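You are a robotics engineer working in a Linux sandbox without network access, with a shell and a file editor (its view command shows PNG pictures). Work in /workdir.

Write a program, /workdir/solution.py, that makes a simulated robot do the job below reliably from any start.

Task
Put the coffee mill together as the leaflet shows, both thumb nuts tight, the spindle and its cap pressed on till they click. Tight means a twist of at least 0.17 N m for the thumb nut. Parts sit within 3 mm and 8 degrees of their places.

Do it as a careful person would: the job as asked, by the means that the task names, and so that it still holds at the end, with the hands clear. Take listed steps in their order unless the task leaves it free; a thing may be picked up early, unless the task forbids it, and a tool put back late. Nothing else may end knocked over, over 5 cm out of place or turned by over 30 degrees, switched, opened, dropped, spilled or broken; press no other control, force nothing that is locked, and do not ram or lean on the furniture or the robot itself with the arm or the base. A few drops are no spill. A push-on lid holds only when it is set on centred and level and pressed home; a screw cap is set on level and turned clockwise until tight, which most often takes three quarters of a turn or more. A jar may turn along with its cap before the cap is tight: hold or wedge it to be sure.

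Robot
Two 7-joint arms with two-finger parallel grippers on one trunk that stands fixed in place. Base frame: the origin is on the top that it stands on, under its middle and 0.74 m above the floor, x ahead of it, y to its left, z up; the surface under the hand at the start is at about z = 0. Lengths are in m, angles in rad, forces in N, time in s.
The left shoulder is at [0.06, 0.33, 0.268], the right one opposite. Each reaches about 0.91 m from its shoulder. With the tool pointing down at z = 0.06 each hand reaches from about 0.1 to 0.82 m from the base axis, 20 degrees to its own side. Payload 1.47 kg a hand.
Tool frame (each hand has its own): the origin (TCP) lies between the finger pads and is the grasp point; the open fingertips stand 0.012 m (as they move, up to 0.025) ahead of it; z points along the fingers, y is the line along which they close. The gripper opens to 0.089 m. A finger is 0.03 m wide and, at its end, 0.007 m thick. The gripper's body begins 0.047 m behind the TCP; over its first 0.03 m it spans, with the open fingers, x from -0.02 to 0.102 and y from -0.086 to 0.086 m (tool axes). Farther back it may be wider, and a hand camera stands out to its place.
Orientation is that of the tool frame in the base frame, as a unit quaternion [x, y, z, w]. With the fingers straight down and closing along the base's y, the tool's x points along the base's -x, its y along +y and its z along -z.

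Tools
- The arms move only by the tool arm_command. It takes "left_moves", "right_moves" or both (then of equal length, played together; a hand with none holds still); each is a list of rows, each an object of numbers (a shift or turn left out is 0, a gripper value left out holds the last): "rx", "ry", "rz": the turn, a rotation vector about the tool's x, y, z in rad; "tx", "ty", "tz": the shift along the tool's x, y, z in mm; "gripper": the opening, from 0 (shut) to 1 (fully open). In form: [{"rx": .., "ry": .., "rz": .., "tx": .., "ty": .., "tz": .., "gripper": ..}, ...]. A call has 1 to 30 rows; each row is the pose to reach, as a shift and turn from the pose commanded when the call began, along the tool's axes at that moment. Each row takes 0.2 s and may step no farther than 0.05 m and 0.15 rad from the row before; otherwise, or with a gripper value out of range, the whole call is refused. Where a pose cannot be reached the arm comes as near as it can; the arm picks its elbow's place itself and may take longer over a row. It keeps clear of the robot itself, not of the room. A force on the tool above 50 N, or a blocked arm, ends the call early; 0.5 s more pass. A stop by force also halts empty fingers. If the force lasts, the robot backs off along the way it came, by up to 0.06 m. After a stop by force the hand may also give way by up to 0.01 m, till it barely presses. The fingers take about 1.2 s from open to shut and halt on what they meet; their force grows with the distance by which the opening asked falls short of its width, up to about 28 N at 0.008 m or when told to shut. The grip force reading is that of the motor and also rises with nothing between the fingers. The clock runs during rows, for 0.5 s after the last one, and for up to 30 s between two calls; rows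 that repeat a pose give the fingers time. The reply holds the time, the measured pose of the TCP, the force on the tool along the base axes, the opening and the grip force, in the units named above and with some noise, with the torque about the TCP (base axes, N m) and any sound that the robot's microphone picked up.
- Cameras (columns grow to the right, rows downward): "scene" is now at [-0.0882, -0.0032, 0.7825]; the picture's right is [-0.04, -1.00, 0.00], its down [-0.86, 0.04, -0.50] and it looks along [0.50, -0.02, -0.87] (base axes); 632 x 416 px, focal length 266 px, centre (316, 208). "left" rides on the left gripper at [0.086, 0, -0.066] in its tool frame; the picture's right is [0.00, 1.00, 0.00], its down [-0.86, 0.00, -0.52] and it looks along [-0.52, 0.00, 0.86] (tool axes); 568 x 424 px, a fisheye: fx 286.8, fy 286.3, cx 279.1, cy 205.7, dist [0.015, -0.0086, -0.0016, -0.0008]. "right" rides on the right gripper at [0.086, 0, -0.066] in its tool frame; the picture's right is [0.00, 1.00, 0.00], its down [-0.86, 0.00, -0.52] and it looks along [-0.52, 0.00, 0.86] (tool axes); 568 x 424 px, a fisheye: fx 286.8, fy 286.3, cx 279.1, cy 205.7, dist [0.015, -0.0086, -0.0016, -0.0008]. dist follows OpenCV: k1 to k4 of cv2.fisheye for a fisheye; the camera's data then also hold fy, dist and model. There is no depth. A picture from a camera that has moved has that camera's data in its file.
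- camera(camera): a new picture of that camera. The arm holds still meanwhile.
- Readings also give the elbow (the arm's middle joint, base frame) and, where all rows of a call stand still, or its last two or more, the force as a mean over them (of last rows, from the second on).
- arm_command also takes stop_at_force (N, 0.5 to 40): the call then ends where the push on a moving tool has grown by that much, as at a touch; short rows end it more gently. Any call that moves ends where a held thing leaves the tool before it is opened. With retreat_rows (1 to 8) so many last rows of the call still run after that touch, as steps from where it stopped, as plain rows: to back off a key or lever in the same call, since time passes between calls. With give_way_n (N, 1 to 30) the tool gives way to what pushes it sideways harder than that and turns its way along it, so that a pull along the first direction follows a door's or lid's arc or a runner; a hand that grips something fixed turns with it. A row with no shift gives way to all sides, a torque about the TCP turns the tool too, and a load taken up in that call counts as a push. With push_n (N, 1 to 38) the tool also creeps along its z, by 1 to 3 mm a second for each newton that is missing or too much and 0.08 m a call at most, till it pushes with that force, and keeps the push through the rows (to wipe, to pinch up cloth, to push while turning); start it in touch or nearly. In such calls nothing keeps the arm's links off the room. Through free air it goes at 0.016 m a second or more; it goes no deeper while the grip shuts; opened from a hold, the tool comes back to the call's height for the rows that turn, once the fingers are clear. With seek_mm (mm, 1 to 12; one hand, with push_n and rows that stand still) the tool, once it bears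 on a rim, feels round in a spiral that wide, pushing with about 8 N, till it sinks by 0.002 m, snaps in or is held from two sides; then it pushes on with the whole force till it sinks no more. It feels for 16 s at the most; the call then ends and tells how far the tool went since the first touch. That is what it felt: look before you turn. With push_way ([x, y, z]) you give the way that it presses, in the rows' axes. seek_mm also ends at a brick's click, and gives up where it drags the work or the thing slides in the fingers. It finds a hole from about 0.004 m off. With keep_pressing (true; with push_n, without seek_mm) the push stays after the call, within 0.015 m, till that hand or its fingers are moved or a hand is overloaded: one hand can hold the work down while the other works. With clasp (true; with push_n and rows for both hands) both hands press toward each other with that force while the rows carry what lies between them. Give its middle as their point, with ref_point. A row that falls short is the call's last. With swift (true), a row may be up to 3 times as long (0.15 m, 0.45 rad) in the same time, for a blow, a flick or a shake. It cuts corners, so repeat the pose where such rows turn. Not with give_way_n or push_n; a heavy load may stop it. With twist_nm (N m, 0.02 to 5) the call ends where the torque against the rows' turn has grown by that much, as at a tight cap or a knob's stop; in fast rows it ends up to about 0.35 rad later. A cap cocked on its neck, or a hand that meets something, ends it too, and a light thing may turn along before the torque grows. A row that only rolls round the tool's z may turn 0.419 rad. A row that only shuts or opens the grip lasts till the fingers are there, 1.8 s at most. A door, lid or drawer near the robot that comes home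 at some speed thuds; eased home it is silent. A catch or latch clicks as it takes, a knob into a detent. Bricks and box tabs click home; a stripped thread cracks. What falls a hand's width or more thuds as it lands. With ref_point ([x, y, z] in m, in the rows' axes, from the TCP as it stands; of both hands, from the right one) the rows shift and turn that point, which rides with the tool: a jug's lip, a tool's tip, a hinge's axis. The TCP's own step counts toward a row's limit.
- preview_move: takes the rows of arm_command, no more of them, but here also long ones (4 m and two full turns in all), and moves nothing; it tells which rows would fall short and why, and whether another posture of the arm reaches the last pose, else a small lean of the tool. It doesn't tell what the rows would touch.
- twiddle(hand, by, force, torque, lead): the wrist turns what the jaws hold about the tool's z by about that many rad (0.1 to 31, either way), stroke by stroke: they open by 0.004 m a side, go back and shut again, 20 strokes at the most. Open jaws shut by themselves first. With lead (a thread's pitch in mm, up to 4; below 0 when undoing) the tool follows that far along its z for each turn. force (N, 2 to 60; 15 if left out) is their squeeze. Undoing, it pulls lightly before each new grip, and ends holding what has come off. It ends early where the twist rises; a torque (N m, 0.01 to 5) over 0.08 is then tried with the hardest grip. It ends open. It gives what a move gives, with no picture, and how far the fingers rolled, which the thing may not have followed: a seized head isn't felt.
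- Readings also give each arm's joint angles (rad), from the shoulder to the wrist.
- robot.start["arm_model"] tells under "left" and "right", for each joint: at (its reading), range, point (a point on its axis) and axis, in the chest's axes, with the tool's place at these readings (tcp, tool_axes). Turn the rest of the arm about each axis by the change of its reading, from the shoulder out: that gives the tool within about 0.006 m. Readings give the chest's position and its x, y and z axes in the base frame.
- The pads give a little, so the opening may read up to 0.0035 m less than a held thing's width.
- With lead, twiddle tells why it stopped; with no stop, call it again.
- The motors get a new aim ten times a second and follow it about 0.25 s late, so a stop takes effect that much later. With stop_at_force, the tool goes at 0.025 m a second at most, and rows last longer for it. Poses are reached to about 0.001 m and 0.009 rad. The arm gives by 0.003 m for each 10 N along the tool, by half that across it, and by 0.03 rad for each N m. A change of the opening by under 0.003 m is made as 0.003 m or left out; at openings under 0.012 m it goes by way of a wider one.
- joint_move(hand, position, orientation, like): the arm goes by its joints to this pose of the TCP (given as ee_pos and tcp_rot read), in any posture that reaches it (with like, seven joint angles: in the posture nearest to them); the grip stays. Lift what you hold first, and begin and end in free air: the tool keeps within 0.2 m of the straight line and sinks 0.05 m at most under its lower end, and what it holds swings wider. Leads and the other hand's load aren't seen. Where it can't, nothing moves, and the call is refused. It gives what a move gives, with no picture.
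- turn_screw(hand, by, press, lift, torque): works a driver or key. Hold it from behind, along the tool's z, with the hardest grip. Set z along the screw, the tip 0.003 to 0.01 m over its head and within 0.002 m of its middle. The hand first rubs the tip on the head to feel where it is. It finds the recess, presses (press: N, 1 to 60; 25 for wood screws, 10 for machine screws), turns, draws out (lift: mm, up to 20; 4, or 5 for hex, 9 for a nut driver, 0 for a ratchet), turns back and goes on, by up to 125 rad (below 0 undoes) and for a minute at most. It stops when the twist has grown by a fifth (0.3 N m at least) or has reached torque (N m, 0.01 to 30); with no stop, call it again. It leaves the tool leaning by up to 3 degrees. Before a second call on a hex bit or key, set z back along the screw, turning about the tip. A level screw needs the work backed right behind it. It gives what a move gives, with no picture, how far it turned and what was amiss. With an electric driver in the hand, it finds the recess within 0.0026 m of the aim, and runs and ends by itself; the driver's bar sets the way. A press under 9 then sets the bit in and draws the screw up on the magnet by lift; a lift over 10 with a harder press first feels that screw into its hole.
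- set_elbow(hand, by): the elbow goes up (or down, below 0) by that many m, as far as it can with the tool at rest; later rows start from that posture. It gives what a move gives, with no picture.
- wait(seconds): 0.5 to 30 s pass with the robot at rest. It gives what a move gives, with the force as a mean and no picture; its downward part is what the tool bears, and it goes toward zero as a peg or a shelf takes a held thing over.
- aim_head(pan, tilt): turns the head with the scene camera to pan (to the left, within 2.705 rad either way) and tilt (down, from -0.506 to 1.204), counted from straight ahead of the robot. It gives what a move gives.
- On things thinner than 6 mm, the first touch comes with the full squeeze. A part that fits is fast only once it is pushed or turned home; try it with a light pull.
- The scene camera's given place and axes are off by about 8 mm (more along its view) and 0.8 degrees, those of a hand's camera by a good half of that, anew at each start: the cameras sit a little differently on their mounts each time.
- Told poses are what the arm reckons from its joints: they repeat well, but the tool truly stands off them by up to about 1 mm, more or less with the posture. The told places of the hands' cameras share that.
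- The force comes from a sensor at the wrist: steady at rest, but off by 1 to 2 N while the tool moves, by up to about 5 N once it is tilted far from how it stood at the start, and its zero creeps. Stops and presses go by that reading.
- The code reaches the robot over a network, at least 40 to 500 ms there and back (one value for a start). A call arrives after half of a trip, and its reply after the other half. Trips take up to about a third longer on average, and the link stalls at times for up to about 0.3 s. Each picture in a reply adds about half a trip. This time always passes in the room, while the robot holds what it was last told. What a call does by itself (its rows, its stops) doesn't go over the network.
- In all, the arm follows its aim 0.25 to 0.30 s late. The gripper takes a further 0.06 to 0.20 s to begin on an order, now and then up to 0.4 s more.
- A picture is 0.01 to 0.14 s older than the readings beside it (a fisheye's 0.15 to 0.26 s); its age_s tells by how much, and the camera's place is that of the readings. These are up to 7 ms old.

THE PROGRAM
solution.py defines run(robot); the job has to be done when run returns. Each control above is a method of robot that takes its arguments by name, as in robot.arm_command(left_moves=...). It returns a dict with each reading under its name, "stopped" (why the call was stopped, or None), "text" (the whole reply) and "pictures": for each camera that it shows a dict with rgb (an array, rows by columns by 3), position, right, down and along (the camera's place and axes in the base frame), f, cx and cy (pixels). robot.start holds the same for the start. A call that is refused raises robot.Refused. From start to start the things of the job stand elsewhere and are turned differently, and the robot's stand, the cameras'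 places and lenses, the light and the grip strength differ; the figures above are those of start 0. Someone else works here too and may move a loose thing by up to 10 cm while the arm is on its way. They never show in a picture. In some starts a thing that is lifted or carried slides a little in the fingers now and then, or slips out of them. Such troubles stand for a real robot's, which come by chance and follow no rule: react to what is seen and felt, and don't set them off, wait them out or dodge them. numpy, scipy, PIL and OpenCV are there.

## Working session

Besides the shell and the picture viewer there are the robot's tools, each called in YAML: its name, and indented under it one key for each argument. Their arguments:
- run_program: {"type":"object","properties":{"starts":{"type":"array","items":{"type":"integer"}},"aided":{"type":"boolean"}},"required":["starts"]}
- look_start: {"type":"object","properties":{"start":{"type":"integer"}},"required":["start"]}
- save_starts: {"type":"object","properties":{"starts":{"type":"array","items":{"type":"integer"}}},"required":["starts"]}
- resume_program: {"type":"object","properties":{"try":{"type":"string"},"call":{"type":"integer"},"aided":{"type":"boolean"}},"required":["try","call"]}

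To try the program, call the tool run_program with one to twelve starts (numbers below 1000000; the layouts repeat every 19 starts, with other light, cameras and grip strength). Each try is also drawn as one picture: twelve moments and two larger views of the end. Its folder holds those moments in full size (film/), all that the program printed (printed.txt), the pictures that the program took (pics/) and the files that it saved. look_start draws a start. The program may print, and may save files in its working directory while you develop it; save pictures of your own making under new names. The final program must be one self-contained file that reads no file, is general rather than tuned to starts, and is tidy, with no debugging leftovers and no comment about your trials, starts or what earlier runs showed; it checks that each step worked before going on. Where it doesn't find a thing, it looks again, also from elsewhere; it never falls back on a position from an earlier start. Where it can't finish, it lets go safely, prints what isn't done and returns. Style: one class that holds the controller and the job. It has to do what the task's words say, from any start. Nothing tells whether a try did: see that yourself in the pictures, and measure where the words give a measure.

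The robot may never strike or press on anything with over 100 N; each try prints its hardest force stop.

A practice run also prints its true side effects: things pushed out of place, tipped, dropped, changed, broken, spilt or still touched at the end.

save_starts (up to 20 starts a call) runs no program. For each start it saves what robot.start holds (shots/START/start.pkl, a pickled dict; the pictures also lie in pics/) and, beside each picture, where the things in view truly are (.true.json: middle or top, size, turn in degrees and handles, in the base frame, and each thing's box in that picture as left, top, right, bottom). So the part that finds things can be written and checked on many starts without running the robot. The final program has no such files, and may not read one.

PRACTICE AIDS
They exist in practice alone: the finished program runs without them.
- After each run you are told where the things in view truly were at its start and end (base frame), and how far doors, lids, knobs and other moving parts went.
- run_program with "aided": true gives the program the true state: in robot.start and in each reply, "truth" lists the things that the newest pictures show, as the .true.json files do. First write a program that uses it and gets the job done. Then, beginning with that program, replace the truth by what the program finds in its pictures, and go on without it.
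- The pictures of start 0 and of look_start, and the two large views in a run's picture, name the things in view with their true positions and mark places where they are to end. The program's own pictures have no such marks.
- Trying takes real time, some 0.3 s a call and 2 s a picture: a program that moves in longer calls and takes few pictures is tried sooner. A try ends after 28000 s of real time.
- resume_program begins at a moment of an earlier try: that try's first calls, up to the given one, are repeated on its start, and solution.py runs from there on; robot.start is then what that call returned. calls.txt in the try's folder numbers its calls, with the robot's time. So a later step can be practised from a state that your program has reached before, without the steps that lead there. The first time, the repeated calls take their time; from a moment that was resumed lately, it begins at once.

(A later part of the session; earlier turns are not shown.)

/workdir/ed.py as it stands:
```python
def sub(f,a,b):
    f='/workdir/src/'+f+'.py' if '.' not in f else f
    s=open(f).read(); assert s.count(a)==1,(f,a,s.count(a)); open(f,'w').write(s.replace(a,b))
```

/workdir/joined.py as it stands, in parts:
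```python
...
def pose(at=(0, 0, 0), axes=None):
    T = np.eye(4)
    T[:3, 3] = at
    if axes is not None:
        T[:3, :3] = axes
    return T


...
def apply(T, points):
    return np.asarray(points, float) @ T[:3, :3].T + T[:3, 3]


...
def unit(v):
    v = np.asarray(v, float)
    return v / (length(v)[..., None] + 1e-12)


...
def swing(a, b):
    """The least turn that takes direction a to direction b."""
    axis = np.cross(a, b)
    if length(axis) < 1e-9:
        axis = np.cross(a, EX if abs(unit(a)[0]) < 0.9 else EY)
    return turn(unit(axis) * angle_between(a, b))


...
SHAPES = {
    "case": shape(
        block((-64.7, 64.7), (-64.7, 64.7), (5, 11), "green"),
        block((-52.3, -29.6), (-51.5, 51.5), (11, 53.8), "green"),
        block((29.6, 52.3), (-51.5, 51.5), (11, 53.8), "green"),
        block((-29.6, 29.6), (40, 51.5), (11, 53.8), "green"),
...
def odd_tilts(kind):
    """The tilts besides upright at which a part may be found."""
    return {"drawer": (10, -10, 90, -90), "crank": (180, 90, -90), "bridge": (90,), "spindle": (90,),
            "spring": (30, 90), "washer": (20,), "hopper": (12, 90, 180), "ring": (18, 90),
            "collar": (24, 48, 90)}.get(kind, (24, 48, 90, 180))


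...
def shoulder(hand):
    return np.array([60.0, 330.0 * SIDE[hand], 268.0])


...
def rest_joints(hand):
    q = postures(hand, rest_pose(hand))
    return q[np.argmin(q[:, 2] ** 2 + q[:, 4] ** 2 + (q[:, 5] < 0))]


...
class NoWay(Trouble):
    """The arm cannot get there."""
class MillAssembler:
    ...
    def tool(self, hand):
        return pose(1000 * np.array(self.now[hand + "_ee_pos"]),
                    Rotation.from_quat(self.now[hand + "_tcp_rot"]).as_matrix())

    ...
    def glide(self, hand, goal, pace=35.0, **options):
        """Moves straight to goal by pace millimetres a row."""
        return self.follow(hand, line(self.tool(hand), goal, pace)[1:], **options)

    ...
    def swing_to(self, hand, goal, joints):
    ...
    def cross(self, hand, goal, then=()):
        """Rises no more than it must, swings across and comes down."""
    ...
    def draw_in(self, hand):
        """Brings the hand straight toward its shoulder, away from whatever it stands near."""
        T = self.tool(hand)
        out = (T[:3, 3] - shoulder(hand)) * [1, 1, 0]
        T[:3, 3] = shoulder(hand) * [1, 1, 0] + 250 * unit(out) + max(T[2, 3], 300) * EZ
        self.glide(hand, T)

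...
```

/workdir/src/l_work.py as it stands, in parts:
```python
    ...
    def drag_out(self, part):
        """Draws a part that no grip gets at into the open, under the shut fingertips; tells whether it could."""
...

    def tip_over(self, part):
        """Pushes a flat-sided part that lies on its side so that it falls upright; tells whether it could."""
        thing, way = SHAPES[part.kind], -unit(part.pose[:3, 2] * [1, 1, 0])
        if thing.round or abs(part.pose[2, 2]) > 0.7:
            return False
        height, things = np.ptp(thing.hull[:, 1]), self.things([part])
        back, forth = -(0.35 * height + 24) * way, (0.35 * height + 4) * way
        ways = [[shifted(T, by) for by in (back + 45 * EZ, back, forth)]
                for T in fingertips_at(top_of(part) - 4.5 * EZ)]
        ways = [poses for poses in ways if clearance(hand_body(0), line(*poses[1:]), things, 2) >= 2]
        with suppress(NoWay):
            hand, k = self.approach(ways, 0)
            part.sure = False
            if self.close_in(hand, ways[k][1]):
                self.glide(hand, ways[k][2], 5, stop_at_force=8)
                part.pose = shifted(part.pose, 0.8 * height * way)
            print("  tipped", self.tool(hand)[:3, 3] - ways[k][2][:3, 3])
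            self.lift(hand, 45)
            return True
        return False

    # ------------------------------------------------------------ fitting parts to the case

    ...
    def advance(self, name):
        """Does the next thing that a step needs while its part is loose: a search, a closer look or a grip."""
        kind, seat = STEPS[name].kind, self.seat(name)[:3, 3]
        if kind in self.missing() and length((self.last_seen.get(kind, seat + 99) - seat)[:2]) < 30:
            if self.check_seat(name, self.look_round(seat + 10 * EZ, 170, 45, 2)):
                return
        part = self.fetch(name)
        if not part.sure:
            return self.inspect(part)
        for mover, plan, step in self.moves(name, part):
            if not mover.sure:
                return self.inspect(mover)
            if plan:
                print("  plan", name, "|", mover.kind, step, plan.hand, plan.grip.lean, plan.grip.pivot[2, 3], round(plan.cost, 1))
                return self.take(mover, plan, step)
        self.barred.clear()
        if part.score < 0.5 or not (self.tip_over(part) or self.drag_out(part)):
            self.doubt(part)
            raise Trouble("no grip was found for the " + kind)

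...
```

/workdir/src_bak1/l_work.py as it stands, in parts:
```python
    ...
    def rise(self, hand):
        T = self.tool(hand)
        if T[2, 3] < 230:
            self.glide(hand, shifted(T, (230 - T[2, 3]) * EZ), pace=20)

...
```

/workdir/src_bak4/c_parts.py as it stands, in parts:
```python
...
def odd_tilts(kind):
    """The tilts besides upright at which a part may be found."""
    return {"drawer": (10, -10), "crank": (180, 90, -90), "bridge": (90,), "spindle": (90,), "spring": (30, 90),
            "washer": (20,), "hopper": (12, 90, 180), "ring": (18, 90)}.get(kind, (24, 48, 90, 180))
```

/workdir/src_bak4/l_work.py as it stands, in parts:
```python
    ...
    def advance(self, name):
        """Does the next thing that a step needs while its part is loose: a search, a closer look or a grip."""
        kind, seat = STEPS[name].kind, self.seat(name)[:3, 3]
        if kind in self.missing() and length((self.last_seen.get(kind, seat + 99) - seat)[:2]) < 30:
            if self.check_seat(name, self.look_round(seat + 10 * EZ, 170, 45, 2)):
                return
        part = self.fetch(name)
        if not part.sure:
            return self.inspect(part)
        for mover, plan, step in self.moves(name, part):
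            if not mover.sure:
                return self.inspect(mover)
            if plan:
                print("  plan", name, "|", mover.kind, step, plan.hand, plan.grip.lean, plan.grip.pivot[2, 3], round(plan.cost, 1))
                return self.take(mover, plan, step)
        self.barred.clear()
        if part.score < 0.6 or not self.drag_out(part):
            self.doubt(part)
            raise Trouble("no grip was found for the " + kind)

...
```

```bash
cd /workdir && cat src/g_motion.py src/f_space.py
```

```text
class Trouble(Exception):
    """A step did not go as it should."""


class NoWay(Trouble):
    """The arm cannot get there."""


class MillAssembler:
    """Drives the robot and puts the coffee mill together."""

    def __init__(self, robot):
        self.robot = robot
        self.now = robot.start
        self.mount = dict.fromkeys(HANDS, MOUNT)
        self.wood = {}
        self.chance = np.random.default_rng(0)
        self.room = FLOOR
        self.fixtures = []
        self.boards = []
        self.stands = []
        self.unseen = slabs(((-100, 900), (-900, 900), (0, 150)))
        self.barred = []
        self.case = None
        self.case_in_doubt = False
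        self.loose = []
        self.last_seen = {}
        self.doubts = []
        self.set_aside = set()
        self.built = {}
        self.held = dict.fromkeys(HANDS)
        self.busy = HANDS[0]
        self.snapped = False

    # ------------------------------------------------------------ readings and plain moves

    def call(self, control, **arguments):
        """Uses a control, and heeds what was heard and whether a held part is still there."""
        try:
            reply = getattr(self.robot, control)(**arguments)
        except self.robot.Refused as refusal:
            raise NoWay(str(refusal)) from None
        if "left_ee_pos" not in reply:
            return reply
        self.now, heard = reply, str(reply.get("heard"))
        self.snapped |= "snap" in heard or "click" in heard
        if "pop" in heard:
            self.snapped = False
            for name in {"spindle", "cap"} & set(self.built):
                self.built[name].home = False
        for hand, part in self.held.items():
            if part and (self.opening(hand) < part.grip.width - 5 or "left the tool" in str(reply["stopped"])):
                self.held[hand] = None
                self.last_seen[part.kind] = self.tool(hand)[:3, 3]
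                self.set_fingers(hand, part.grip.width + 4)
                raise Trouble("the " + part.kind + " slipped out of the fingers")
        return reply

    def tool(self, hand):
        return pose(1000 * np.array(self.now[hand + "_ee_pos"]),
                    Rotation.from_quat(self.now[hand + "_tcp_rot"]).as_matrix())

    def joints(self, hand):
        return np.array(self.now[hand + "_joint angles"])

    def opening(self, hand):
        return 1000 * self.now[hand + "_opening"]

    def force(self, hand):
        return np.array(self.now[hand + "_ft_force"])

    def is_at(self, hand, goal, within=3.0):
        step = step_between(self.tool(hand), goal)
        return length(step[:3]) < within and length(step[3:]) < 0.03

    def follow(self, hand, poses, **options):
        """Moves through poses, one to a row where they are near enough; tells whether it got to the last."""
        way = [self.tool(hand)]
        for T in poses:
            step = step_between(way[-1], T)
            count = int(max(length(step[:3]) / 40, length(step[3:]) / 0.12)) + 1
            way += [nudged(way[-1], step * (k + 1) / count) for k in range(count)]
        for first in range(1, len(way), 30):
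            stretch = way[first:first + 30]
            rows = [dict(zip(("tx", "ty", "tz", "rx", "ry", "rz"), step_between(self.tool(hand), T).tolist()))
                    for T in stretch]
            reply = self.call("arm_command", **{hand + "_moves": rows}, **options)
            if "out of reach" in reply["text"] and not self.is_at(hand, stretch[-1], 1.8):
                self.barred.append((hand, stretch[-1]))
            if reply["stopped"] or not self.is_at(hand, stretch[-1], 5):
                return False
        return True

    def glide(self, hand, goal, pace=35.0, **options):
        """Moves straight to goal by pace millimetres a row."""
        return self.follow(hand, line(self.tool(hand), goal, pace)[1:], **options)

    def lift(self, hand, by, pace=20.0, **options):
        return self.glide(hand, shifted(self.tool(hand), by * EZ), pace, **options)

    def set_fingers(self, hand, opening):
        self.call("arm_command", **{hand + "_moves": [{"gripper": float(np.clip(opening / WIDEST, 0, 1))}]})

    # ------------------------------------------------------------ ways through the room

    def mill(self, without=()):
        """The case and the parts on it, as obstacles."""
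        if self.case is None:
            return []
        return [moved(part_body("case"), self.case)] + [
            moved(part_body(part.kind), self.case @ part.pose)
            for name, part in self.built.items() if name not in without]

    def loose_bodies(self, without=()):
        return [moved(part_body(p.kind), p.pose) for p in self.loose if not any(p is w for w in without)]

    def things(self, without=()):
        """All that stands on the table."""
        return [*self.fixtures, *FRAME, *self.mill(), *self.loose_bodies(without)]

    def obstacles(self, hand, without=(), parked=True):
        """What a hand has to keep off, with the other arm at its rest or else where it now is."""
        other = other_hand(hand)
        tools, balls, radii = arm_frames(other, rest_joints(other) if parked else self.joints(other))
        balls = [*zip(balls[0], radii + 25), *((apply(tools[0], at), 75) for at in ((0, 0, -45), (50, 0, -95)))]
        arm = body([tube((-r, r), r, "robot", frame=pose(at)) for at, r in balls], 60)
        return [*self.room, *self.unseen, *self.fixtures, *KEEP_OFF[hand], *self.mill(), arm,
                *self.loose_bodies(without)]

    def arm_is_clear(self, hand, joints, obstacles):
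        """Which rows of joint angles keep the arm off the obstacles and off its own foot."""
        _, balls, radii = arm_frames(hand, joints)
        own = KEEP_OFF[hand][0]
        clear = np.all(depth_in_any(own.solids, balls[:, 4:]) < -radii[4:], 1)
        low, high = balls.min((0, 1)) - 90, balls.max((0, 1)) + 90
        for o in obstacles:
            if o is not own and np.all(o.low < high) and np.all(o.high > low):
                clear &= np.all(depth_in_any(o.solids, balls) < -radii - 8, 1)
        return clear

    def is_barred(self, hand, T):
        """Whether the hand has lately failed to get to a pose like this."""
        return any(h == hand and length(step_between(B, T) / np.repeat([60, 0.4], 3)) < 1 for h, B in self.barred)

    def posture(self, hand, poses, obstacles):
        """The best joint angles at the first pose from which the arm can go on through the others.

        Gives them with their awkwardness, or None.
        """
        later = cost = None
        for T in poses[::-1]:
            q = [] if self.is_barred(hand, T) else postures(hand, T)
            q = q[self.arm_is_clear(hand, q, obstacles)] if len(q) else q
            if not len(q):
                return None
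            tight = np.maximum(0, 0.45 - np.minimum(q - JOINT_LOW, JOINT_HIGH - q))
            own = 0.5 * q[:, 2] ** 2 + 0.25 * q[:, 4] ** 2 + 12 * (tight ** 2).sum(1) + 1.5 * (q[:, 5] < 0)
            own = own / len(poses)
            if later is not None:
                change = length(q[:, None] - later)
                own += np.min(np.where(change < 1.3, 0.3 * change ** 2 + cost, np.inf), 1)
            later, cost = q, own
        best = np.argmin(cost + 0.02 * length(later - self.joints(hand)))
        return Record(joints=later[best], cost=cost[best]) if np.isfinite(cost[best]) else None

    def load(self, hand):
        """The hand and what it holds, as one body in the tool's frame."""
        own, part = hand_body(round(self.opening(hand))), self.held[hand]
        return joined(own, moved(part_body(part.kind), part.hold)) if part else own

    def swing_is_clear(self, hand, start, end, obstacles, gap=15):
        """Whether a swing of the joints keeps clear, and keeps near the straight way as joint_move demands."""
        way = np.linspace(start, end, int(np.abs(end - start).max() / 0.08) + 3)
        tools = arm_frames(hand, way)[0]
        places = tools[:, :3, 3]
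        stray = length(places[:, None] - np.linspace(places[0], places[-1], 20)).min(1).max()
        return (stray < 190 and places[:, 2].min() > places[[0, -1], 2].min() - 45
                and self.arm_is_clear(hand, way[1:], obstacles).all()
                and clearance(self.load(hand), tools, obstacles, gap) >= gap)

    def swing_to(self, hand, goal, joints):
        try:
            reply = self.call("joint_move", hand=hand, position=(goal[:3, 3] / 1000).tolist(),
                              orientation=Rotation.from_matrix(goal[:3, :3]).as_quat().tolist(),
                              like=joints.tolist())
        except NoWay:
            return False
        if reply["stopped"]:
            raise Trouble("the arm met something on its way")
        return True

    def route(self, hand, start, end, obstacles, tries):
        """Joint angles to swing through from start to end: straight, or by a waypoint drawn by chance."""
        if not tries:
            return [end] if self.swing_is_clear(hand, start, end, obstacles) else None
        for spread in np.linspace(0.3, 1.5, tries):
            middle = start + self.chance.uniform(0.15, 0.85) * (end - start)
            T = arm_frames(hand, middle)[0][0]
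            by = spread * self.chance.normal(size=4)
            at = np.minimum(T[:3, 3] + [80 * by[0] + 30, 70 * by[1], 60 * abs(by[2])], [900, 900, 520])
            via = postures(hand, pose(at, turn(0.7 * by[3] * EZ) @ T[:3, :3]))
            via = via[self.arm_is_clear(hand, via, obstacles)] if len(via) else via
            if len(via):
                via = via[np.argmin(length(via - middle))]
                if (self.swing_is_clear(hand, via, end, obstacles)
                        and self.swing_is_clear(hand, start, via, obstacles)):
                    return [via, end]
        return None

    def travel(self, hand, goal, then=()):
        """Takes the hand over everything to goal, in a posture that also suits the poses after it."""
        self.park(other_hand(hand))
        self.busy = hand
        if not (self.cross(hand, goal, then) or self.cross(hand, rest_pose(hand)) and self.cross(hand, goal, then)):
            self.barred.append((hand, goal))
            raise NoWay("no way for the arm")

    def cross(self, hand, goal, then=()):
        """Rises no more than it must, swings across and comes down."""
        obstacles, load = self.obstacles(hand, parked=False), self.load(hand)
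        for tries, height in itertools.product((0, 14), (0, 100, 140, 180, 220, 260, 300, 350)):
            here, joints = self.tool(hand), self.joints(hand)
            end = way_out(load, goal, height, obstacles)
            start = None if end is None else way_out(load, here, height, obstacles)
            plan = start is not None and self.posture(hand, [*line(end, goal, 80)[:-1], goal, *then], obstacles)
            if not plan:
                continue
            risen = joints[None] if self.is_at(hand, start) else np.r_[postures(hand, start), [joints + 1]]
            stops = self.route(hand, risen[np.argmin(length(risen - joints))], plan.joints, obstacles, tries)
            if not stops:
                continue
            if not self.is_at(hand, start):
                self.glide(hand, start)
                if not self.swing_is_clear(hand, self.joints(hand), stops[0], obstacles, 8):
                    continue
            if (all(self.swing_to(hand, arm_frames(hand, via)[0][0], via) for via in stops[:-1])
                    and self.swing_to(hand, end, plan.joints)):
                return self.is_at(hand, goal) or self.glide(hand, goal)
        return False

    def park(self, hand, height=460):
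        rest = rest_pose(hand, height)
        if self.is_at(hand, rest, 10) or self.cross(hand, rest):
            return
        self.rise(hand)
        self.draw_in(hand)
        if not self.cross(hand, rest):
            raise NoWay("no way for the arm to its rest")

    def rise(self, hand):
        """Takes a hand straight up over the mill's height, as far as nothing is above it."""
        height = self.tool(hand)[2, 3]
        if height < 230:
            self.lift(hand, 230 - height, stop_at_force=15)

    def draw_in(self, hand):
        """Brings the hand straight toward its shoulder, away from whatever it stands near."""
        T = self.tool(hand)
        out = (T[:3, 3] - shoulder(hand)) * [1, 1, 0]
        T[:3, 3] = shoulder(hand) * [1, 1, 0] + 250 * unit(out) + max(T[2, 3], 300) * EZ
        self.glide(hand, T)

    # ------------------------------------------------------------ taking pictures

    def look(self, hand):
        self.call("wait", seconds=0.5)
        view = make_view(self.call("camera", camera=hand)["pictures"][hand], hand)
        view.tool, view.wood = self.tool(hand), self.wood.get(hand)
        view.camera = view.tool @ self.mount[hand]
        view.blinds = placed(gripper(round(self.opening(hand))), view.tool)
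        del view.blinds[1:5]
        return view

    def vantage(self, hand, target, distance, heading, slant, apart=(), subject=()):
        """A tool pose from which the camera sees target, as near as may be to the wished direction.

        heading is the side of the target on which the camera stands and slant its angle from
        straight above; apart lists directions that have been looked from already.
        """
        obstacles, load = self.obstacles(hand), self.load(hand)
        screens = [s for thing in self.things(subject) for s in thing.solids if depth_in(s, target) < -12]
        options = []
        for turned, tipped, far in itertools.product(np.arange(-180, 180, 20) * DEG,
                                                     np.array([0, -15, 15, -30]) * DEG, (1, 1.2, 1.5, 2)):
            way = np.sin(slant + tipped) * level_way(heading + turned) + np.cos(slant + tipped) * EZ
            alike = sum(max(0, 0.7 - angle_between(way, other)) for other in apart)
            cost = 0.5 * abs(turned) + 2 * abs(tipped) + 3 * (far - 1) + 8 * alike
            options.append((cost, way * distance * far, tool_axes(heading + turned, slant + tipped - 31 * DEG)))
        best = None
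        for cost, offset, axes in sorted(options, key=lambda o: o[0]):
            if best and cost > best[0]:
                break
            T = pose(target + offset - axes @ MOUNT[:3, 3], axes)
            if clearance(load, [T, shifted(T, 40 * EZ), shifted(T, 90 * EZ)], obstacles, 17) < 17:
                continue
            plan = self.posture(hand, [T], obstacles)
            if plan and not hidden(screens, target[None], target + offset)[0]:
                if best is None or cost + plan.cost < best[0]:
                    best = cost + plan.cost, T

    def look_at(self, hand, target, distance, heading, slant=31 * DEG, earlier=(), subject=()):
        """A view of a point, in a list that is empty if the hand gets to no place to look from."""
        target = np.asarray(target, float)
        apart = [view.camera[:3, 3] - target for view in earlier]
        for _ in range(3):
            T = self.vantage(hand, target, distance, heading, slant, apart, subject)
            if T is None:
                break
            with suppress(NoWay):
                self.travel(hand, T)
                return [self.look(hand)]
        return []
# ---------------------------------------------------------------- keeping clear

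def skin(solids, gap):
    """Points on solids, near enough to each other to show where they meet others."""
    def curves(s):
        yield from creases(s, gap)
        if s.round:
            a = np.linspace(0, 2 * np.pi, max(6, int(2 * np.pi * s.half[0] / gap)), endpoint=False)
            for z in np.arange(gap - s.half[2], s.half[2], gap):
                ring = np.c_[np.cos(a), np.sin(a), 0 * a] * np.interp(z, [-s.half[2], s.half[2]], s.radii)
                yield ring + z * EZ, ring
        else:
            corners = np.array(list(itertools.product((-1, 1), repeat=3))) * s.half
            yield corners, corners
    return gathered(solids, curves)[0]


def body(solids, gap=5.0):
    points = skin(solids, gap)
    return Record(solids=list(solids), points=points, low=points.min(0), high=points.max(0))


def moved(thing, T):
    points = apply(T, thing.points)
    return Record(solids=placed(thing.solids, T), points=points, low=points.min(0), high=points.max(0))


def joined(*things):
    points = np.concatenate([thing.points for thing in things])
    return Record(solids=[s for thing in things for s in thing.solids], points=points,
                  low=points.min(0), high=points.max(0))


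@lru_cache(None)
def part_body(kind):
    return body(SHAPES[kind].solids)


@lru_cache(None)
def hand_body(opening):
    return body(gripper(opening), 9.0)


def clearance(thing, poses, obstacles, enough=25.0):
    """The least gap, up to enough, between a body at any of the poses and the obstacles."""
    points = np.concatenate([apply(T, thing.points) for T in poses])
    low, high = points.min(0) - enough, points.max(0) + enough
    gap, near = enough, []
    for o in obstacles:
        if np.all(o.low < high) and np.all(o.high > low):
            close = points[np.all((points > o.low - enough) & (points < o.high + enough), 1)]
            if len(close):
                gap = min(gap, -depth_in_any(o.solids, close).max())
            near.append(o.points[np.all((o.points > low) & (o.points < high), 1)])
    if near and gap > 0:
        near = np.concatenate(near)
        near = np.concatenate([apply(inverse(T), near) for T in poses])
        near = near[np.all((near > thing.low - enough) & (near < thing.high + enough), 1)]
        if len(near):
            gap = min(gap, -depth_in_any(thing.solids, near).max())
    return gap


def line(A, B, gap=12.0):
    """Poses along the straight way from A to B."""
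    step = step_between(A, B)
    count = int(max(length(step[:3]), 100 * length(step[3:])) / gap) + 2
    return [nudged(A, share * step) for share in np.linspace(0, 1, count)]


def way_out(load, T, height, obstacles):
    """A free pose, at this height or T's own, that a hand gets to straight from T; or None.

    Where it must, the way slants: away from the robot's own frame if that is near, else toward it.
    """
    feet = [(T[:3, 3] - foot) * [1, 1, 0] for foot in (*map(shoulder, HANDS), -20 * EX)]
    away = min(feet, key=length)
    for by in (0, 35, 80) if length(away) < 260 else (0, -35):
        free = shifted(T, max(0, height - T[2, 3]) * EZ + by * unit(away))
        if clearance(load, [free], obstacles, 16) >= 16:
            gap = clearance(load, line(T, free, 20)[1:], obstacles, 3)
            if gap >= 3 or gap > clearance(load, [T], obstacles, 3):
                return free
    return None


def column(hand, margin=0):
    """An arm's foot and shoulder, with a margin round them."""
    solids = [tube((0, 15), 66, "robot"), tube((15, 170), 54 + min(1.2 * margin, 54), "robot"),
              tube((170, 345 + margin), 66 + margin, "robot"), block((-115, -40), (-32, 32), (10, 100), "robot")]
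    return body(placed(solids, pose(shoulder(hand) * [1, 1, 0])), 25)


def other_hand(hand):
    return HANDS[1 - HANDS.index(hand)]


def slabs(*spans):
    return [body([block(*span, "room")], 2000) for span in spans]


MAST = body([tube((0, 85), 51, "robot"), block((-110, 70), (-27, 27), (80, 111), "robot"),
             block((-70, 12), (-20, 20), (110, 800), "robot")], 12)
FRAME = [*map(column, HANDS), MAST]

# The robot keeps each arm a little off its own column and well off the other's.
KEEP_OFF = {hand: [column(hand, 8), column(other_hand(hand), 63), MAST] for hand in HANDS}
FLOOR = slabs(((-900, 1500), (-1500, 1500), (-300, 0)))

# What stands around the table, counted from its middle: the far wall, the left wall with its
# window and sill, and the things on the counter to the right.
SURROUNDINGS = slabs(((400, 1500), (-1500, 1500), (0, 1500)), ((-50, 500), (600, 1500), (0, 1500)),
                     ((-1200, 500), (600, 1500), (0, 240)), ((-1200, 500), (690, 1500), (0, 1500)),
                     ((-1200, 10), (548, 700), (160, 245)), ((-1200, 500), (-1500, -690), (0, 320)))

# Places on the left half of the table to look at, each with the camera's side and slant in degrees.
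MAIN_PLACES = (90, 160, 20, 12), (400, 200, 180, 12), (480, 380, 180, 12), (280, 400, 0, 12)
FAR_PLACES = (60, 480, -20, 35), (620, 330, 180, 30), (-30, 170, -20, 35), (300, 60, 90, 20), (330, 520, -90, 25)
```

```bash
cd /workdir && cat devrun.py t_st2.py; ls runs/027_start30 | head -20; cat dev_full.py
```

```text
from lib import *
import traceback
class Rec:
    """wraps a robot: logs calls, keeps pictures with the readings"""
    def __init__(s,robot): s._r=robot; s.start=robot.start; s.Refused=robot.Refused; s.last=robot.start; s.shots=[]; s.n=0; s.truth={}; s.log=open('log.txt','w'); s.tag=''; s._t(robot.start)
    def _t(s,r):
        if r.get('truth'): s.latest=r['truth']
    def __getattr__(s,name):
        def f(**k):
            try: r=getattr(s._r,name)(**k)
            except s.Refused as e:
                print('REFUSED',name,str(e)[:200],file=s.log,flush=True); raise
            s.n+=1; s._t(r)
            if 'left_ee_pos' in r: s.last=r
            h=k.get('hand') or k.get('camera') or ('left' if 'left_moves' in k else 'right' if 'right_moves' in k else None)
            if name=='camera':
                p=dict(r['pictures'][k['camera']]); p.update(hand=k['camera'],now={a:b for a,b in s.last.items() if a not in('pictures','text','truth')},truth=r.get('truth'),n=s.n,tag=s.tag)
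                p['png']=cv2.imencode('.png',p.pop('rgb'))[1]
                s.shots.append(p); print(s.n,'camera',h,'shot',len(s.shots)-1,file=s.log,flush=True)
                m=s.__dict__.get('m')
                if m is not None and h!='scene':
                    import copy
                    p['ctx']=copy.deepcopy(dict(held={a:b and Record(**{**vars(b),'view':None}) for a,b in m.held.items()},case=m.case,built=m.built,mount=m.mount,wood=m.wood))
                    if m.held[h] and r.get('truth'):
                        k=m.held[h].kind; T=m.tool(h); want=apply(m.held[h].hold,SHAPES[k].middle)
                        for t in r['truth']:
                            c=apply(inverse(T),1000*np.array(t['centre']))
                            if NAMES.get(t['name'])==k and length(c-want)<40: print('    TRUE hold',k,c-want,'tilt',t['tilt'],round(angle_between((T@m.held[h].hold)[:3,2],EZ)/DEG,1),'SLID' if length((c-want)[[0,2]])>2.5 else '',file=s.log,flush=True)
            elif name!='wait' and h:
                ex=[l for l in r['text'].split('\n') if not l.startswith(('left_','right_','chest','head','time_s','right joints','left joints'))]
                opt={a:b for a,b in k.items() if not a.endswith('_moves') and a not in('hand','position','orientation','like')}
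                if h+'_moves' in k: opt['rows']=len(k[h+'_moves']); opt['last']={a:round(b,2) for a,b in k[h+'_moves'][-1].items() if abs(b)>.005 or a=='gripper'}
                if 'left_ee_pos' in r: print(s.n,f"t={r['time_s']}",name,h,opt,'p',np.round(np.array(r[h+'_ee_pos'])*1000,1).tolist(),'F',r[h+'_ft_force'],'M',r[h+'_moment'],'o',round(r[h+'_opening']*1000,1),'g',r[h+'_gripper_force'],' '.join(ex)[:400],file=s.log,flush=True)
                else: print(s.n,name,h,r['text'][:300],file=s.log,flush=True)
            return r
        return f
    def save(s):
        pickle.dump(s.shots,open('shots.pkl','wb'))
def load_shots(path):
    S=pickle.load(open(path+'/shots.pkl','rb'))
    for p in S:
        if 'png' in p: p['rgb']=cv2.imdecode(p['png'],1)
    return S
def shot_view(p,mount=None):
    h=p['hand']; v=make_view(p,h)
    if h=='scene': v.camera=v.told; return v
    n=p['now']; v.tool=pose(1000*np.array(n[h+'_ee_pos']),Rotation.from_quat(n[h+'_tcp_rot']).as_matrix())
    v.camera=v.tool@(MOUNT if mount is None else mount[h]); v.blinds=placed(gripper(round(1000*n[h+'_opening'])),v.tool); del v.blinds[1:5]
    return v
class Fake:
    class Refused(Exception): pass
    def __init__(s,st): s.start=st
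LAY=pickle.load(open('/workdir/layouts.pkl','rb'))
def lay(s,name): return [t for t in LAY[s%19] if NAMES.get(t['name'],t['name'])==name]
def truth_part(t):
    n=NAMES[t['name']]
    return Record(kind=n,pose=truth_pose(t),tilt=t['tilt'],views=[])
def truth_world(m,s):
    L=LAY[s%19]
    m.loose=[truth_part(t) for t in L if t['name'] in NAMES and 'case' not in t['name']]
    g=lambda k:[p for p in m.loose if p.kind==k][0].pose
    R=turn(EZ*heading_of(g('bridge')[:3,0])); A=pose(g('bridge')[:3,3]*[1,1,0]-R@[-45,80,0],R)
    a=heading_of(g('spindle')[:3,3]-g('washer')[:3,3])-np.arctan2(150,85); R=turn(EZ*a); B=pose(g('spindle')[:3,3]*[1,1,0]-R@[80,80,0],R)
    m.fixtures+=[moved(part_body('crank board'),A),moved(part_body('burr board'),B)]; m.unseen=[]; m.boards=[A,B]
def checkpoint(m,rec,name):
    st={k:v for k,v in vars(m).items() if k not in('robot','now')}
    st['loose']=[Record(**{**vars(p),'views':[],'sure':p.sure and p.level}) for p in m.loose]
    pickle.dump(st,open(f'state_{name.replace(" ","_")}.pkl','wb')); print('--- checkpoint',name,'after call',rec.n,'t',m.now['time_s'],file=rec.log,flush=True)
def restore(m,path): vars(m).update(pickle.load(open(path,'rb')))
def start_no():
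    import os,re; return int(re.search(r'start(\d+)',os.getcwd()).group(1))
def fix_opening(m,s):
    if m.case[:3,0]@truth_pose(lay(s,'case')[0])[:3,0]<0: m.case=m.case@spin(EZ*np.pi)
from devrun import *
def state(run,step,shot,lift=0):
    S=pickle.load(open('runs/'+run+'/shots.pkl','rb')); p=S[shot]
    m=MillAssembler(Fake(p['now'])); restore(m,'runs/'+run+'/state_'+step+'.pkl'); m.now=dict(p['now'])
    c=p['ctx']; m.held=c['held']; m.case=c['case']; m.built=c['built']
    for h,k in m.held.items():
        if k and any(q.kind==k.kind for q in m.loose):
            q=min([q for q in m.loose if q.kind==k.kind],key=lambda q:length(middle_of(q)-m.tool(h)[:3,3])); m.lose(q)
    if lift: put(m,p['hand'],shifted(m.tool(p['hand']),lift*EZ))
    return m
def put(m,h,T,q=None):
    if q is None:
        Q=postures(h,T); q=Q[np.argmin(length(Q-m.joints(h)))]
    m.now={**m.now,h+'_ee_pos':(T[:3,3]/1000).tolist(),h+'_tcp_rot':Rotation.from_matrix(T[:3,:3]).as_quat().tolist(),h+'_joint angles':list(q)}
def gaps(m,h,T,parked=False):
    return [(k,round(g,1)) for k,o in enumerate(m.obstacles(h,parked=parked)) if (g:=clearance(m.load(h),[T],[o],30))<30]
def armgaps(m,h,q):
    _,b,r=arm_frames(h,q)
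    return [(k,np.round(g,0).tolist()) for k,o in enumerate(m.obstacles(h)) if (g:=-depth_in_any(o.solids,b[0])-r).min()<15]
calls.txt
film
film.png
log.txt
pics
printed.txt
shots.pkl
solution.py
import os; os.environ['OPENBLAS_NUM_THREADS']='1'
import sys; sys.path.insert(0,'/workdir')
from devrun import *
import contextlib
RESUME=None
STOP=None
DROPS=None
class Stop(Exception): pass
def run(robot):
    rec=Rec(robot); m=rec.m=MillAssembler(rec); t0=time.process_time(); last='ended'
    work=MillAssembler.work_on
    def hooked(self,name):
        if not self.unseen and name!=rec.tag and not any(self.held.values()):
            rec.tag=name; checkpoint(m,rec,name)
            if name==STOP: raise Stop()
        work(self,name)
    MillAssembler.work_on=hooked
    take=MillAssembler.take; rng=np.random.default_rng(start_no()); todo=list(DROPS or [])
    def dropping(self,part,plan,step):
        take(self,part,plan,step)
        if step in todo:
            todo.remove(step); hand=plan.hand; held=self.held[hand]
            self.lift(hand,rng.uniform(30,90)); self.glide(hand,self.tool(hand)@spin(EY*rng.choice([-1,1])*rng.uniform(10,30)*DEG))
            self.held[hand]=None; self.last_seen[held.kind]=self.tool(hand)[:3,3]; self.set_fingers(hand,held.grip.width+12)
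            raise Trouble('TEST DROP of the '+held.kind)
    MillAssembler.take=dropping
    insp=MillAssembler.inspect
    def inspecting(self,part):
        insp(self,part)
        for t in getattr(rec,'latest',[]):
            if NAMES.get(t['name'])==part.kind: print('    TRUE',part.kind,t['centre'],'tilt',t['tilt'],'| believed',[middle_of(p).round(1).tolist() for p in self.loose if p.kind==part.kind])
    MillAssembler.inspect=inspecting
    with contextlib.redirect_stdout(rec.log):
      try:
        if RESUME: restore(m,'/workdir/runs/'+RESUME)
        else: rec.tag='survey'
        m.assemble()
      except Stop: last='stopped'
      except Exception as e: print(traceback.format_exc()); last=f'FAILED at {rec.tag}: {e!r}'
    rec.log.flush()
    text=open('log.txt').read()
    print(last,'todo',m.to_do()[:1],'cpu',round(time.process_time()-t0),'troubles',text.count('Trouble at'),'pokes',text.count('  poke'),'pops',text.count('pop'),'thuds',text.count('thud'))
    rec.save()
```

```bash
cd /workdir && cat src/e_arm.py; cat build.py
```

```text
# ---------------------------------------------------------------- the robot's own body

HANDS = ("left", "right")
SIDE = {"left": 1, "right": -1}
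UPPER_ARM, FOREARM, WRIST = np.array([[52.5, 0, 293], [-77.5, 0, 342.5], [-76, 0, 247]])
JOINT_LOW = np.array([-3.05, -2.02, -3.05, -0.05, -3.05, -1.65, -3.05])
JOINT_HIGH = np.array([3.05, 2.05, 3.05, 3.15, 3.05, 3.10, 3.05])
FLANGE = turn(EZ * np.pi)
MOUNT = pose((86.4, 0, -65.9), turn(-0.5428 * EY) @ turn(EZ * np.pi / 2))
LENS_SLACK = np.array([4, 4, 4, 0.012, 0.012, 0.012])
WIDEST = 88.7

# The case's rounded edges make it seem farther from a camera than it is, by this much.
ROUNDING = pose((0, -0.3, 1.0))


def shoulder(hand):
    return np.array([60.0, 330.0 * SIDE[hand], 268.0])


def joint_signs(hand):
    return np.array([-SIDE[hand], 1, -SIDE[hand], 1, -SIDE[hand], 1, -SIDE[hand]])


def turns(axis, angles):
    return Rotation.from_rotvec(np.outer(angles, axis)).as_matrix()


def arm_frames(hand, joints):
    """For rows of joint angles: the tool's poses, and balls (middle, radius) that fill the arm."""
    q = np.atleast_2d(joints) * joint_signs(hand)
    upper = turns(EZ, q[:, 0]) @ turns(EY, q[:, 1]) @ turns(EZ, q[:, 2])
    fore = upper @ turns(EY, q[:, 3])
    last = fore @ turns(EZ, q[:, 4]) @ turns(EY, q[:, 5])
    start = shoulder(hand)
    elbow = start + upper @ UPPER_ARM
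    wrist = elbow + fore @ FOREARM
    tools = np.tile(np.eye(4), (len(q), 1, 1))
    tools[:, :3, :3] = last @ turns(EZ, q[:, 6]) @ FLANGE
    tools[:, :3, 3] = wrist + last @ WRIST
    balls = [(start + upper @ [0, 0, 220], 70), (elbow, 75), (elbow + fore @ [-70, 0, 70], 65),
             (elbow + fore @ [-77, 0, 160], 55), (elbow + fore @ [-77, 0, 250], 55), (wrist, 55),
             (wrist + last @ [-76, 0, -20], 50), (wrist + last @ [-76, 0, 50], 48)]
    return tools, np.stack([b for b, _ in balls], 1), np.array([r for _, r in balls])


def postures(hand, T):
    """All joint angles that put the tool at T, for the last joint in small steps."""
    q7 = np.tile(np.arange(-2.9, 2.91, 0.05), 2)
    branch = np.repeat([1, -1], len(q7) // 2)
    last = T[:3, :3] @ FLANGE.T @ turns(EZ, -q7)
    to_wrist = T[:3, 3] - last @ WRIST - shoulder(hand)
    a, b = length(UPPER_ARM), length(FOREARM)
    bend = (length(to_wrist) ** 2 - a * a - b * b) / (2 * a * b)
    q4 = np.arccos(np.clip(bend, -1, 1)) + angle_between(UPPER_ARM, FOREARM)
    elbow = turns(EY, q4)
    u1 = unit(UPPER_ARM + elbow @ FOREARM)
    u3 = np.cross(u1, EY)
    way, pin = unit(to_wrist), last[:, :, 1]
    shared = (way * pin).sum(1)
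    e1 = pin - shared[:, None] * way
    swivel = -shared * (elbow[:, :, 2] * u1).sum(1) / ((elbow[:, :, 2] * u3).sum(1) * length(e1) + 1e-12)
    psi = branch * np.arccos(np.clip(swivel, -1, 1))
    n = np.cos(psi)[:, None] * unit(e1) + np.sin(psi)[:, None] * np.cross(way, unit(e1))
    upper = np.stack([way, np.cross(n, way), n], 2) @ np.stack([u1, 0 * u1 + EY, u3], 1)
    rest = (upper @ elbow).transpose(0, 2, 1) @ last
    q = np.c_[np.arctan2(upper[:, 1, 2], upper[:, 0, 2]), np.arccos(np.clip(upper[:, 2, 2], -1, 1)),
              np.arctan2(upper[:, 2, 1], -upper[:, 2, 0]), q4, np.arctan2(-rest[:, 0, 1], rest[:, 1, 1]),
              np.arctan2(-rest[:, 2, 0], rest[:, 2, 2]), q7]
    q = q[(np.abs(bend) < 0.97) & (np.abs(swivel) < 1)]
    other = q * [1, -1, 1, 1, 1, 1, 1] - np.pi * np.sign(q) * [1, 0, 1, 0, 0, 0, 0]
    q = np.r_[q, other] * joint_signs(hand)
    return q[np.all((q > JOINT_LOW + 0.1) & (q < JOINT_HIGH - 0.1), 1)]


def rest_pose(hand, height=460):
    return pose((310, 325 * SIDE[hand], height), tool_axes(-SIDE[hand] * np.pi / 2))


@lru_cache(None)
def rest_joints(hand):
    q = postures(hand, rest_pose(hand))
    return q[np.argmin(q[:, 2] ** 2 + q[:, 4] ** 2 + (q[:, 5] < 0))]


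def tip_reach(opening):
    """How far the fingertips stand ahead of the TCP."""
    return np.sqrt(55 ** 2 - (opening / 2 - 9) ** 2) - 29.9


@lru_cache(None)
def gripper(opening):
    """The hand's solids in the tool frame, at an opening in whole millimetres."""
    tip, y = tip_reach(opening), opening / 2
    solids = [block((-21, 29), (-54, 54), (-80, -47), "hand"),
              block((-38, 38), (-52, 52), (-165, -80), "hand"),
              block((-60, -30), (-20, 20), (-126, -79), "hand"),
              block((72, 112), (-17, 17), (-104, -62), "hand"),
              block((30, 80), (-7, 7), (-130, -88), "hand")]
    knuckle = 56 + 0.36 * opening
    for s in (-1, 1):
        solids += [block((-15, 15), sorted((s * y, s * (y + 7))), (tip - 11, tip), "finger"),
                   block((-15, 15), sorted((s * y, s * (y + 13.5))), (tip - 39, tip - 10), "finger"),
                   block((-16, 16), sorted((s * (y + 4), s * (y + 20))), (tip - 66, tip - 39), "finger"),
                   block((-8, 8), sorted((s * (y + 18), s * (y + 36))), (tip - 75, tip - 48), "finger"),
                   block((-8, 8), sorted((s * (y + 30), s * (knuckle + 2))), (tip - 95, tip - 59), "finger")]
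    return solids


import glob,re,sys,ast
DOC='''"""Puts a coffee mill together with two arms, as its leaflet shows.

The head's camera finds the table and the case, the hands' cameras find the parts. Each part is then
taken in a grip that suits both where it lies and where it is to sit, is lowered onto its seat by feel
and is checked there. Parts that slip, or that someone moves, are sought again.

Lengths are in millimetres and angles in radians; a pose is a 4 x 4 matrix in the robot's base frame.
"""

'''
fs=sorted(glob.glob('/workdir/src/[a-y]_*.py')); out=DOC
for k,f in enumerate(fs):
    s=''.join(l for l in open(f) if not re.match(r'\s*print\("  ',l)).strip('\n')+'\n'
    out+=('' if k==0 else '\n' if s.startswith('    ') else '\n\n')+s
out+='\n\ndef run(robot):\n    MillAssembler(robot).assemble()\n'
open('/workdir/final.py','w').write(out)
tree=ast.parse(out)
for n,l in enumerate(out.split('\n'),1):
    if len(l)>120: print('long',n,len(l),l[:90])
# unused names
names=[x.id for x in ast.walk(tree) if isinstance(x,ast.Name) and isinstance(x.ctx,ast.Load)]+[x.attr for x in ast.walk(tree) if isinstance(x,ast.Attribute) and isinstance(x.ctx,ast.Load)]
for x in ast.walk(tree):
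    if isinstance(x,ast.FunctionDef):
        if x.name not in names and x.name not in('run','__init__'): print('unused def',x.name)
        loads={y.id for y in ast.walk(x) if isinstance(y,ast.Name) and isinstance(y.ctx,ast.Load)}
        for v in {y.id for y in ast.walk(x) if isinstance(y,ast.Name) and isinstance(y.ctx,ast.Store)}|{a.arg for a in x.args.args}:
            if v not in loads and v not in('_','self'): print('unused local',x.name,v)
    if isinstance(x,ast.Call) and getattr(x.func,'id','')=='Record':
        for k in x.keywords:
            if k.arg and k.arg not in names: print('unused field',k.arg)
    if isinstance(x,ast.Attribute) and isinstance(x.ctx,ast.Store) and x.attr not in names: print('unused attr',x.attr)
for x in tree.body:
    if isinstance(x,ast.Assign):
        for y in ast.walk(x):
            if isinstance(y,ast.Name) and isinstance(y.ctx,ast.Store) and y.id not in names: print('unused global',y.id)
print(out.count('\n'),'lines; prints:',out.count('print('))
```

```bash
cd /workdir && cp -r src src_bak5 && cat ed.py && python - <<'E'
from ed import sub
import re
s=open('src/l_work.py').read()
a=s.index('    def tip_over'); b=s.index('    # ------------------------------------------------------------ fitting parts to the case')
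s=s[:a]+s[b:]
s=s.replace("not (self.tip_over(part) or self.drag_out(part))","not self.drag_out(part)")
open('src/l_work.py','w').write(s)
sub('c_parts','"drawer": (10, -10, 90, -90)','"drawer": (10, -10)')
sub('g_motion','''        self.rise(hand)
        self.draw_in(hand)
        if not self.cross(hand, rest):
            raise NoWay("no way for the arm to its rest")
''','''        self.rise(hand)
        self.draw_in(hand)
        if not (self.cross(hand, rest) or self.swing_to(hand, rest, rest_joints(hand))):
            raise NoWay("no way for the arm to its rest")
''')
sub('g_motion','''        """Brings the hand straight toward its shoulder, away from whatever it stands near."""
        T = self.tool(hand)
        out = (T[:3, 3] - shoulder(hand)) * [1, 1, 0]
        T[:3, 3] = shoulder(hand) * [1, 1, 0] + 250 * unit(out) + max(T[2, 3], 300) * EZ
        self.glide(hand, T)
''','''        """Brings the hand straight toward its shoulder, away from whatever it stands near, and points it down."""
        T = self.tool(hand)
        out = (T[:3, 3] - shoulder(hand)) * [1, 1, 0]
        T[:3, 3] = shoulder(hand) * [1, 1, 0] + 250 * unit(out) + max(T[2, 3], 300) * EZ
        if self.glide(hand, T) and T[2, 2] > -0.95:
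            self.glide(hand, pose(T[:3, 3], swing(T[:3, 2], -EZ) @ T[:3, :3]))
''')
E
grep -n "def attitudes" -A16 src/*.py; cat t_flip3.py | head -40
```

```text
def sub(f,a,b):
    f='/workdir/src/'+f+'.py' if '.' not in f else f
    s=open(f).read(); assert s.count(a)==1,(f,a,s.count(a)); open(f,'w').write(s.replace(a,b))
src/d_zcolour.py:54:def attitudes(kind, tilts):
src/d_zcolour.py-55-    """Turns of a part that tip its z by each of the tilts, toward all sides."""
src/d_zcolour.py-56-    found = []
src/d_zcolour.py-57-    for tilt in tilts:
src/d_zcolour.py-58-        if not SHAPES[kind].round:
src/d_zcolour.py-59-            headings = range(0, 180 if kind == "bridge" else 360, 8)
src/d_zcolour.py-60-            found += [turn(EZ * a * DEG) @ turn(EX * tilt * DEG) for a in headings]
src/d_zcolour.py-61-        else:
src/d_zcolour.py-62-            count = int(1 + min(length(SHAPES[kind].hull).max(), 60) * 0.8 * abs(np.sin(tilt * DEG)))
src/d_zcolour.py-63-            found += [turn(EZ * a * 2 * np.pi / count) @ turn(EY * tilt * DEG) for a in range(count)]
src/d_zcolour.py-64-    return found
from t_flip import *
ims=[]
for s,name,tilt,at,h in [(4,'cone',104,[395,159,0],271),(15,'first nut',90,[515,-259,0],68),(16,'first nut',90,[307,-240,0],125),(17,'grip',83,[379,-47,0],147)]:
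    m=world(s); kind=STEPS[name].kind
    for n,st in STEPS.items():
        if n==name: break
        m.loose=[p for p in m.loose if p is not [q for q in m.loose if q.kind==st.kind][0]]; m.built[n]=Record(kind=st.kind,pose=st.pose)
    part=[p for p in m.loose if p.kind==kind][0]; part.pose=rest(m,kind,tilt,np.array(at,float),h)
    im=topview(m); x,y=int(650-at[1]),int(760-at[0]); ims.append(cv2.resize(im[y-120:y+120,x-120:x+120],(480,480))[...,::-1])
    for hand in HANDS:
        src=m.upright_site(hand,kind,part.pose,55,(14,9,6),without=[part])
        print(s,hand,[(g.lean,round(g.pose[0,3]),round(g.pose[2,3])) for g in grips(kind) if m.stance(src,g)])
save('v/a.png',ims,4)
```

```bash
cd /workdir && cat t_flip.py && cat > t_stable.py <<'E'
from lib import *
from scipy.spatial import ConvexHull
def stable(kind,com):
    P=[]
    for s in SHAPES[kind].solids:
        if s.round:
            a=np.linspace(0,2*np.pi,180,endpoint=False)
            for z,r in zip((-s.half[2],s.half[2]),s.radii): P.append(apply(s.frame,np.c_[r*np.cos(a),r*np.sin(a),0*a+z]))
        else: P.append(apply(s.frame,np.array(list(itertools.product((-1,1),repeat=3)))*s.half))
    P=np.concatenate(P)-com; P=P[ConvexHull(P).vertices]
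    rng=np.random.default_rng(0); res=Counter()
    for d in unit(rng.normal(size=(300,3))):
        st=0.03
        for it in range(400):
            c=unit(d+st*rng.normal(size=(24,3))); h=(P@c.T).max(0)
            if h.min()<(P@d).max(): d=c[np.argmin(h)]
            else: st=max(st*0.8,0.002)
        res[tuple(np.round(d*10)/10+0)]+=1
    for k,v in res.most_common(): print(kind,'down dir',[float(x) for x in k],v,'tilt',round(np.degrees(np.arccos(-unit(k)[2]))))
stable('crank',np.array([22.5,0,6.1]))
E
grep -n "def tube" -A8 src/b_shapes.py; python t_stable.py; grep -h "TRUE crank" runs/02[3-7]*/log.txt | awk '{print $7}' | sort -n | uniq -c
```

```text
from t_why import *
def rest(m,kind,tilt,at,heading):
    T=pose(at,turn(EZ*heading*DEG)@turn(EY*tilt*DEG))@pose(-SHAPES[kind].middle)
    hull=apply(T,SHAPES[kind].hull); return shifted(T,(m.ground(hull)-hull[:,2]).max()*EZ)
def trial(s,name,tilt,at,heading):
    m=world(s); out=[]; kind=STEPS[name].kind
    for n,st in STEPS.items():
        if n==name: break
        m.loose=[p for p in m.loose if p is not [q for q in m.loose if q.kind==st.kind][0]]; m.built[n]=Record(kind=st.kind,pose=st.pose)
    part=[p for p in m.loose if p.kind==kind][0]
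    if at is None: at=middle_of(part)
    part.pose=rest(m,kind,tilt,np.array(at,float),heading); part.level=False
    for k in range(5):
        mv,p,final=next((x for x in m.moves(name,part) if x[1]),(part,None,None))
        if not p: out.append('**NONE**'); break
        s_=f"{mv.kind}{'' if final else '>aside'} {p.hand[0]} {p.grip.lean} {p.cost:.1f}"
        if final: out.append(s_); break
        m.loose=[q for q in m.loose if q is not mv]
        for ly,spot in itertools.product(rest_tilts(mv.kind,p.grip.from_below),[p.spot,*m.free_spots(mv)]):
            site=m.rest_site(p.hand,mv,spot,ly); st2=m.stance(site,p.grip)
            if st2: T=site.pose@st2.turn; mv.pose=rest(m,mv.kind,0 if not ly or mv.kind=='crank' else {'cone':104,'grip':83}.get(mv.kind,90),spot,heading_of(T[:3,2])/DEG); s_+=f' {ly}'; break
        else: s_+='**no rest**'
        out.append(s_); m.loose.append(mv); m.set_aside.add(mv.kind)
    return out
if __name__=='__main__':
    cases=eval(sys.argv[2])
    for name,tilt in cases:
        t0=time.time(); print(name,tilt,trial(int(sys.argv[1]),name,tilt,None,40),round(time.time()-t0),flush=True)
9:def tube(z, radius, stuff, bore=0.0, frame=np.eye(4)):
10-    """A cylinder or, with two radii, a cone along the frame's z."""
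11-    radii = np.broadcast_to(np.array(radius, float), 2)
12-    return Record(round=True, frame=frame @ pose((0, 0, np.mean(z))), radii=radii, stuff=stuff,
13-                  half=np.array([radii.max(), radii.max(), (z[1] - z[0]) / 2]),
14-                  holes=[(0.0, bore)] if bore else [])
15-
16-
17-def drilled(solid, *holes):
crank down dir [0.0, 0.0, -1.0] 84 tilt 0
crank down dir [0.1, 1.0, 0.0] 72 tilt 90
crank down dir [0.1, -1.0, 0.0] 71 tilt 90
crank down dir [-0.2, 0.0, 1.0] 56 tilt 169
crank down dir [0.1, 1.0, 0.1] 3 tilt 96
crank down dir [-0.2, 0.1, 1.0] 2 tilt 167
crank down dir [0.1, -1.0, -0.2] 2 tilt 79
crank down dir [0.1, 0.6, -0.8] 2 tilt 37
crank down dir [0.0, -0.8, 0.6] 1 tilt 127
crank down dir [0.1, 0.8, -0.6] 1 tilt 53
crank down dir [0.0, 1.0, 0.3] 1 tilt 107
crank down dir [0.1, 0.3, -0.9] 1 tilt 19
crank down dir [0.1, 0.4, -0.9] 1 tilt 25
crank down dir [-0.2, -0.1, 1.0] 1 tilt 167
crank down dir [0.1, -1.0, 0.1] 1 tilt 96
crank down dir [0.1, -0.3, -1.0] 1 tilt 18
     14 0
      1 6
      3 7
      1 8
      2 9
      1 11
     37 90
      1 126
```

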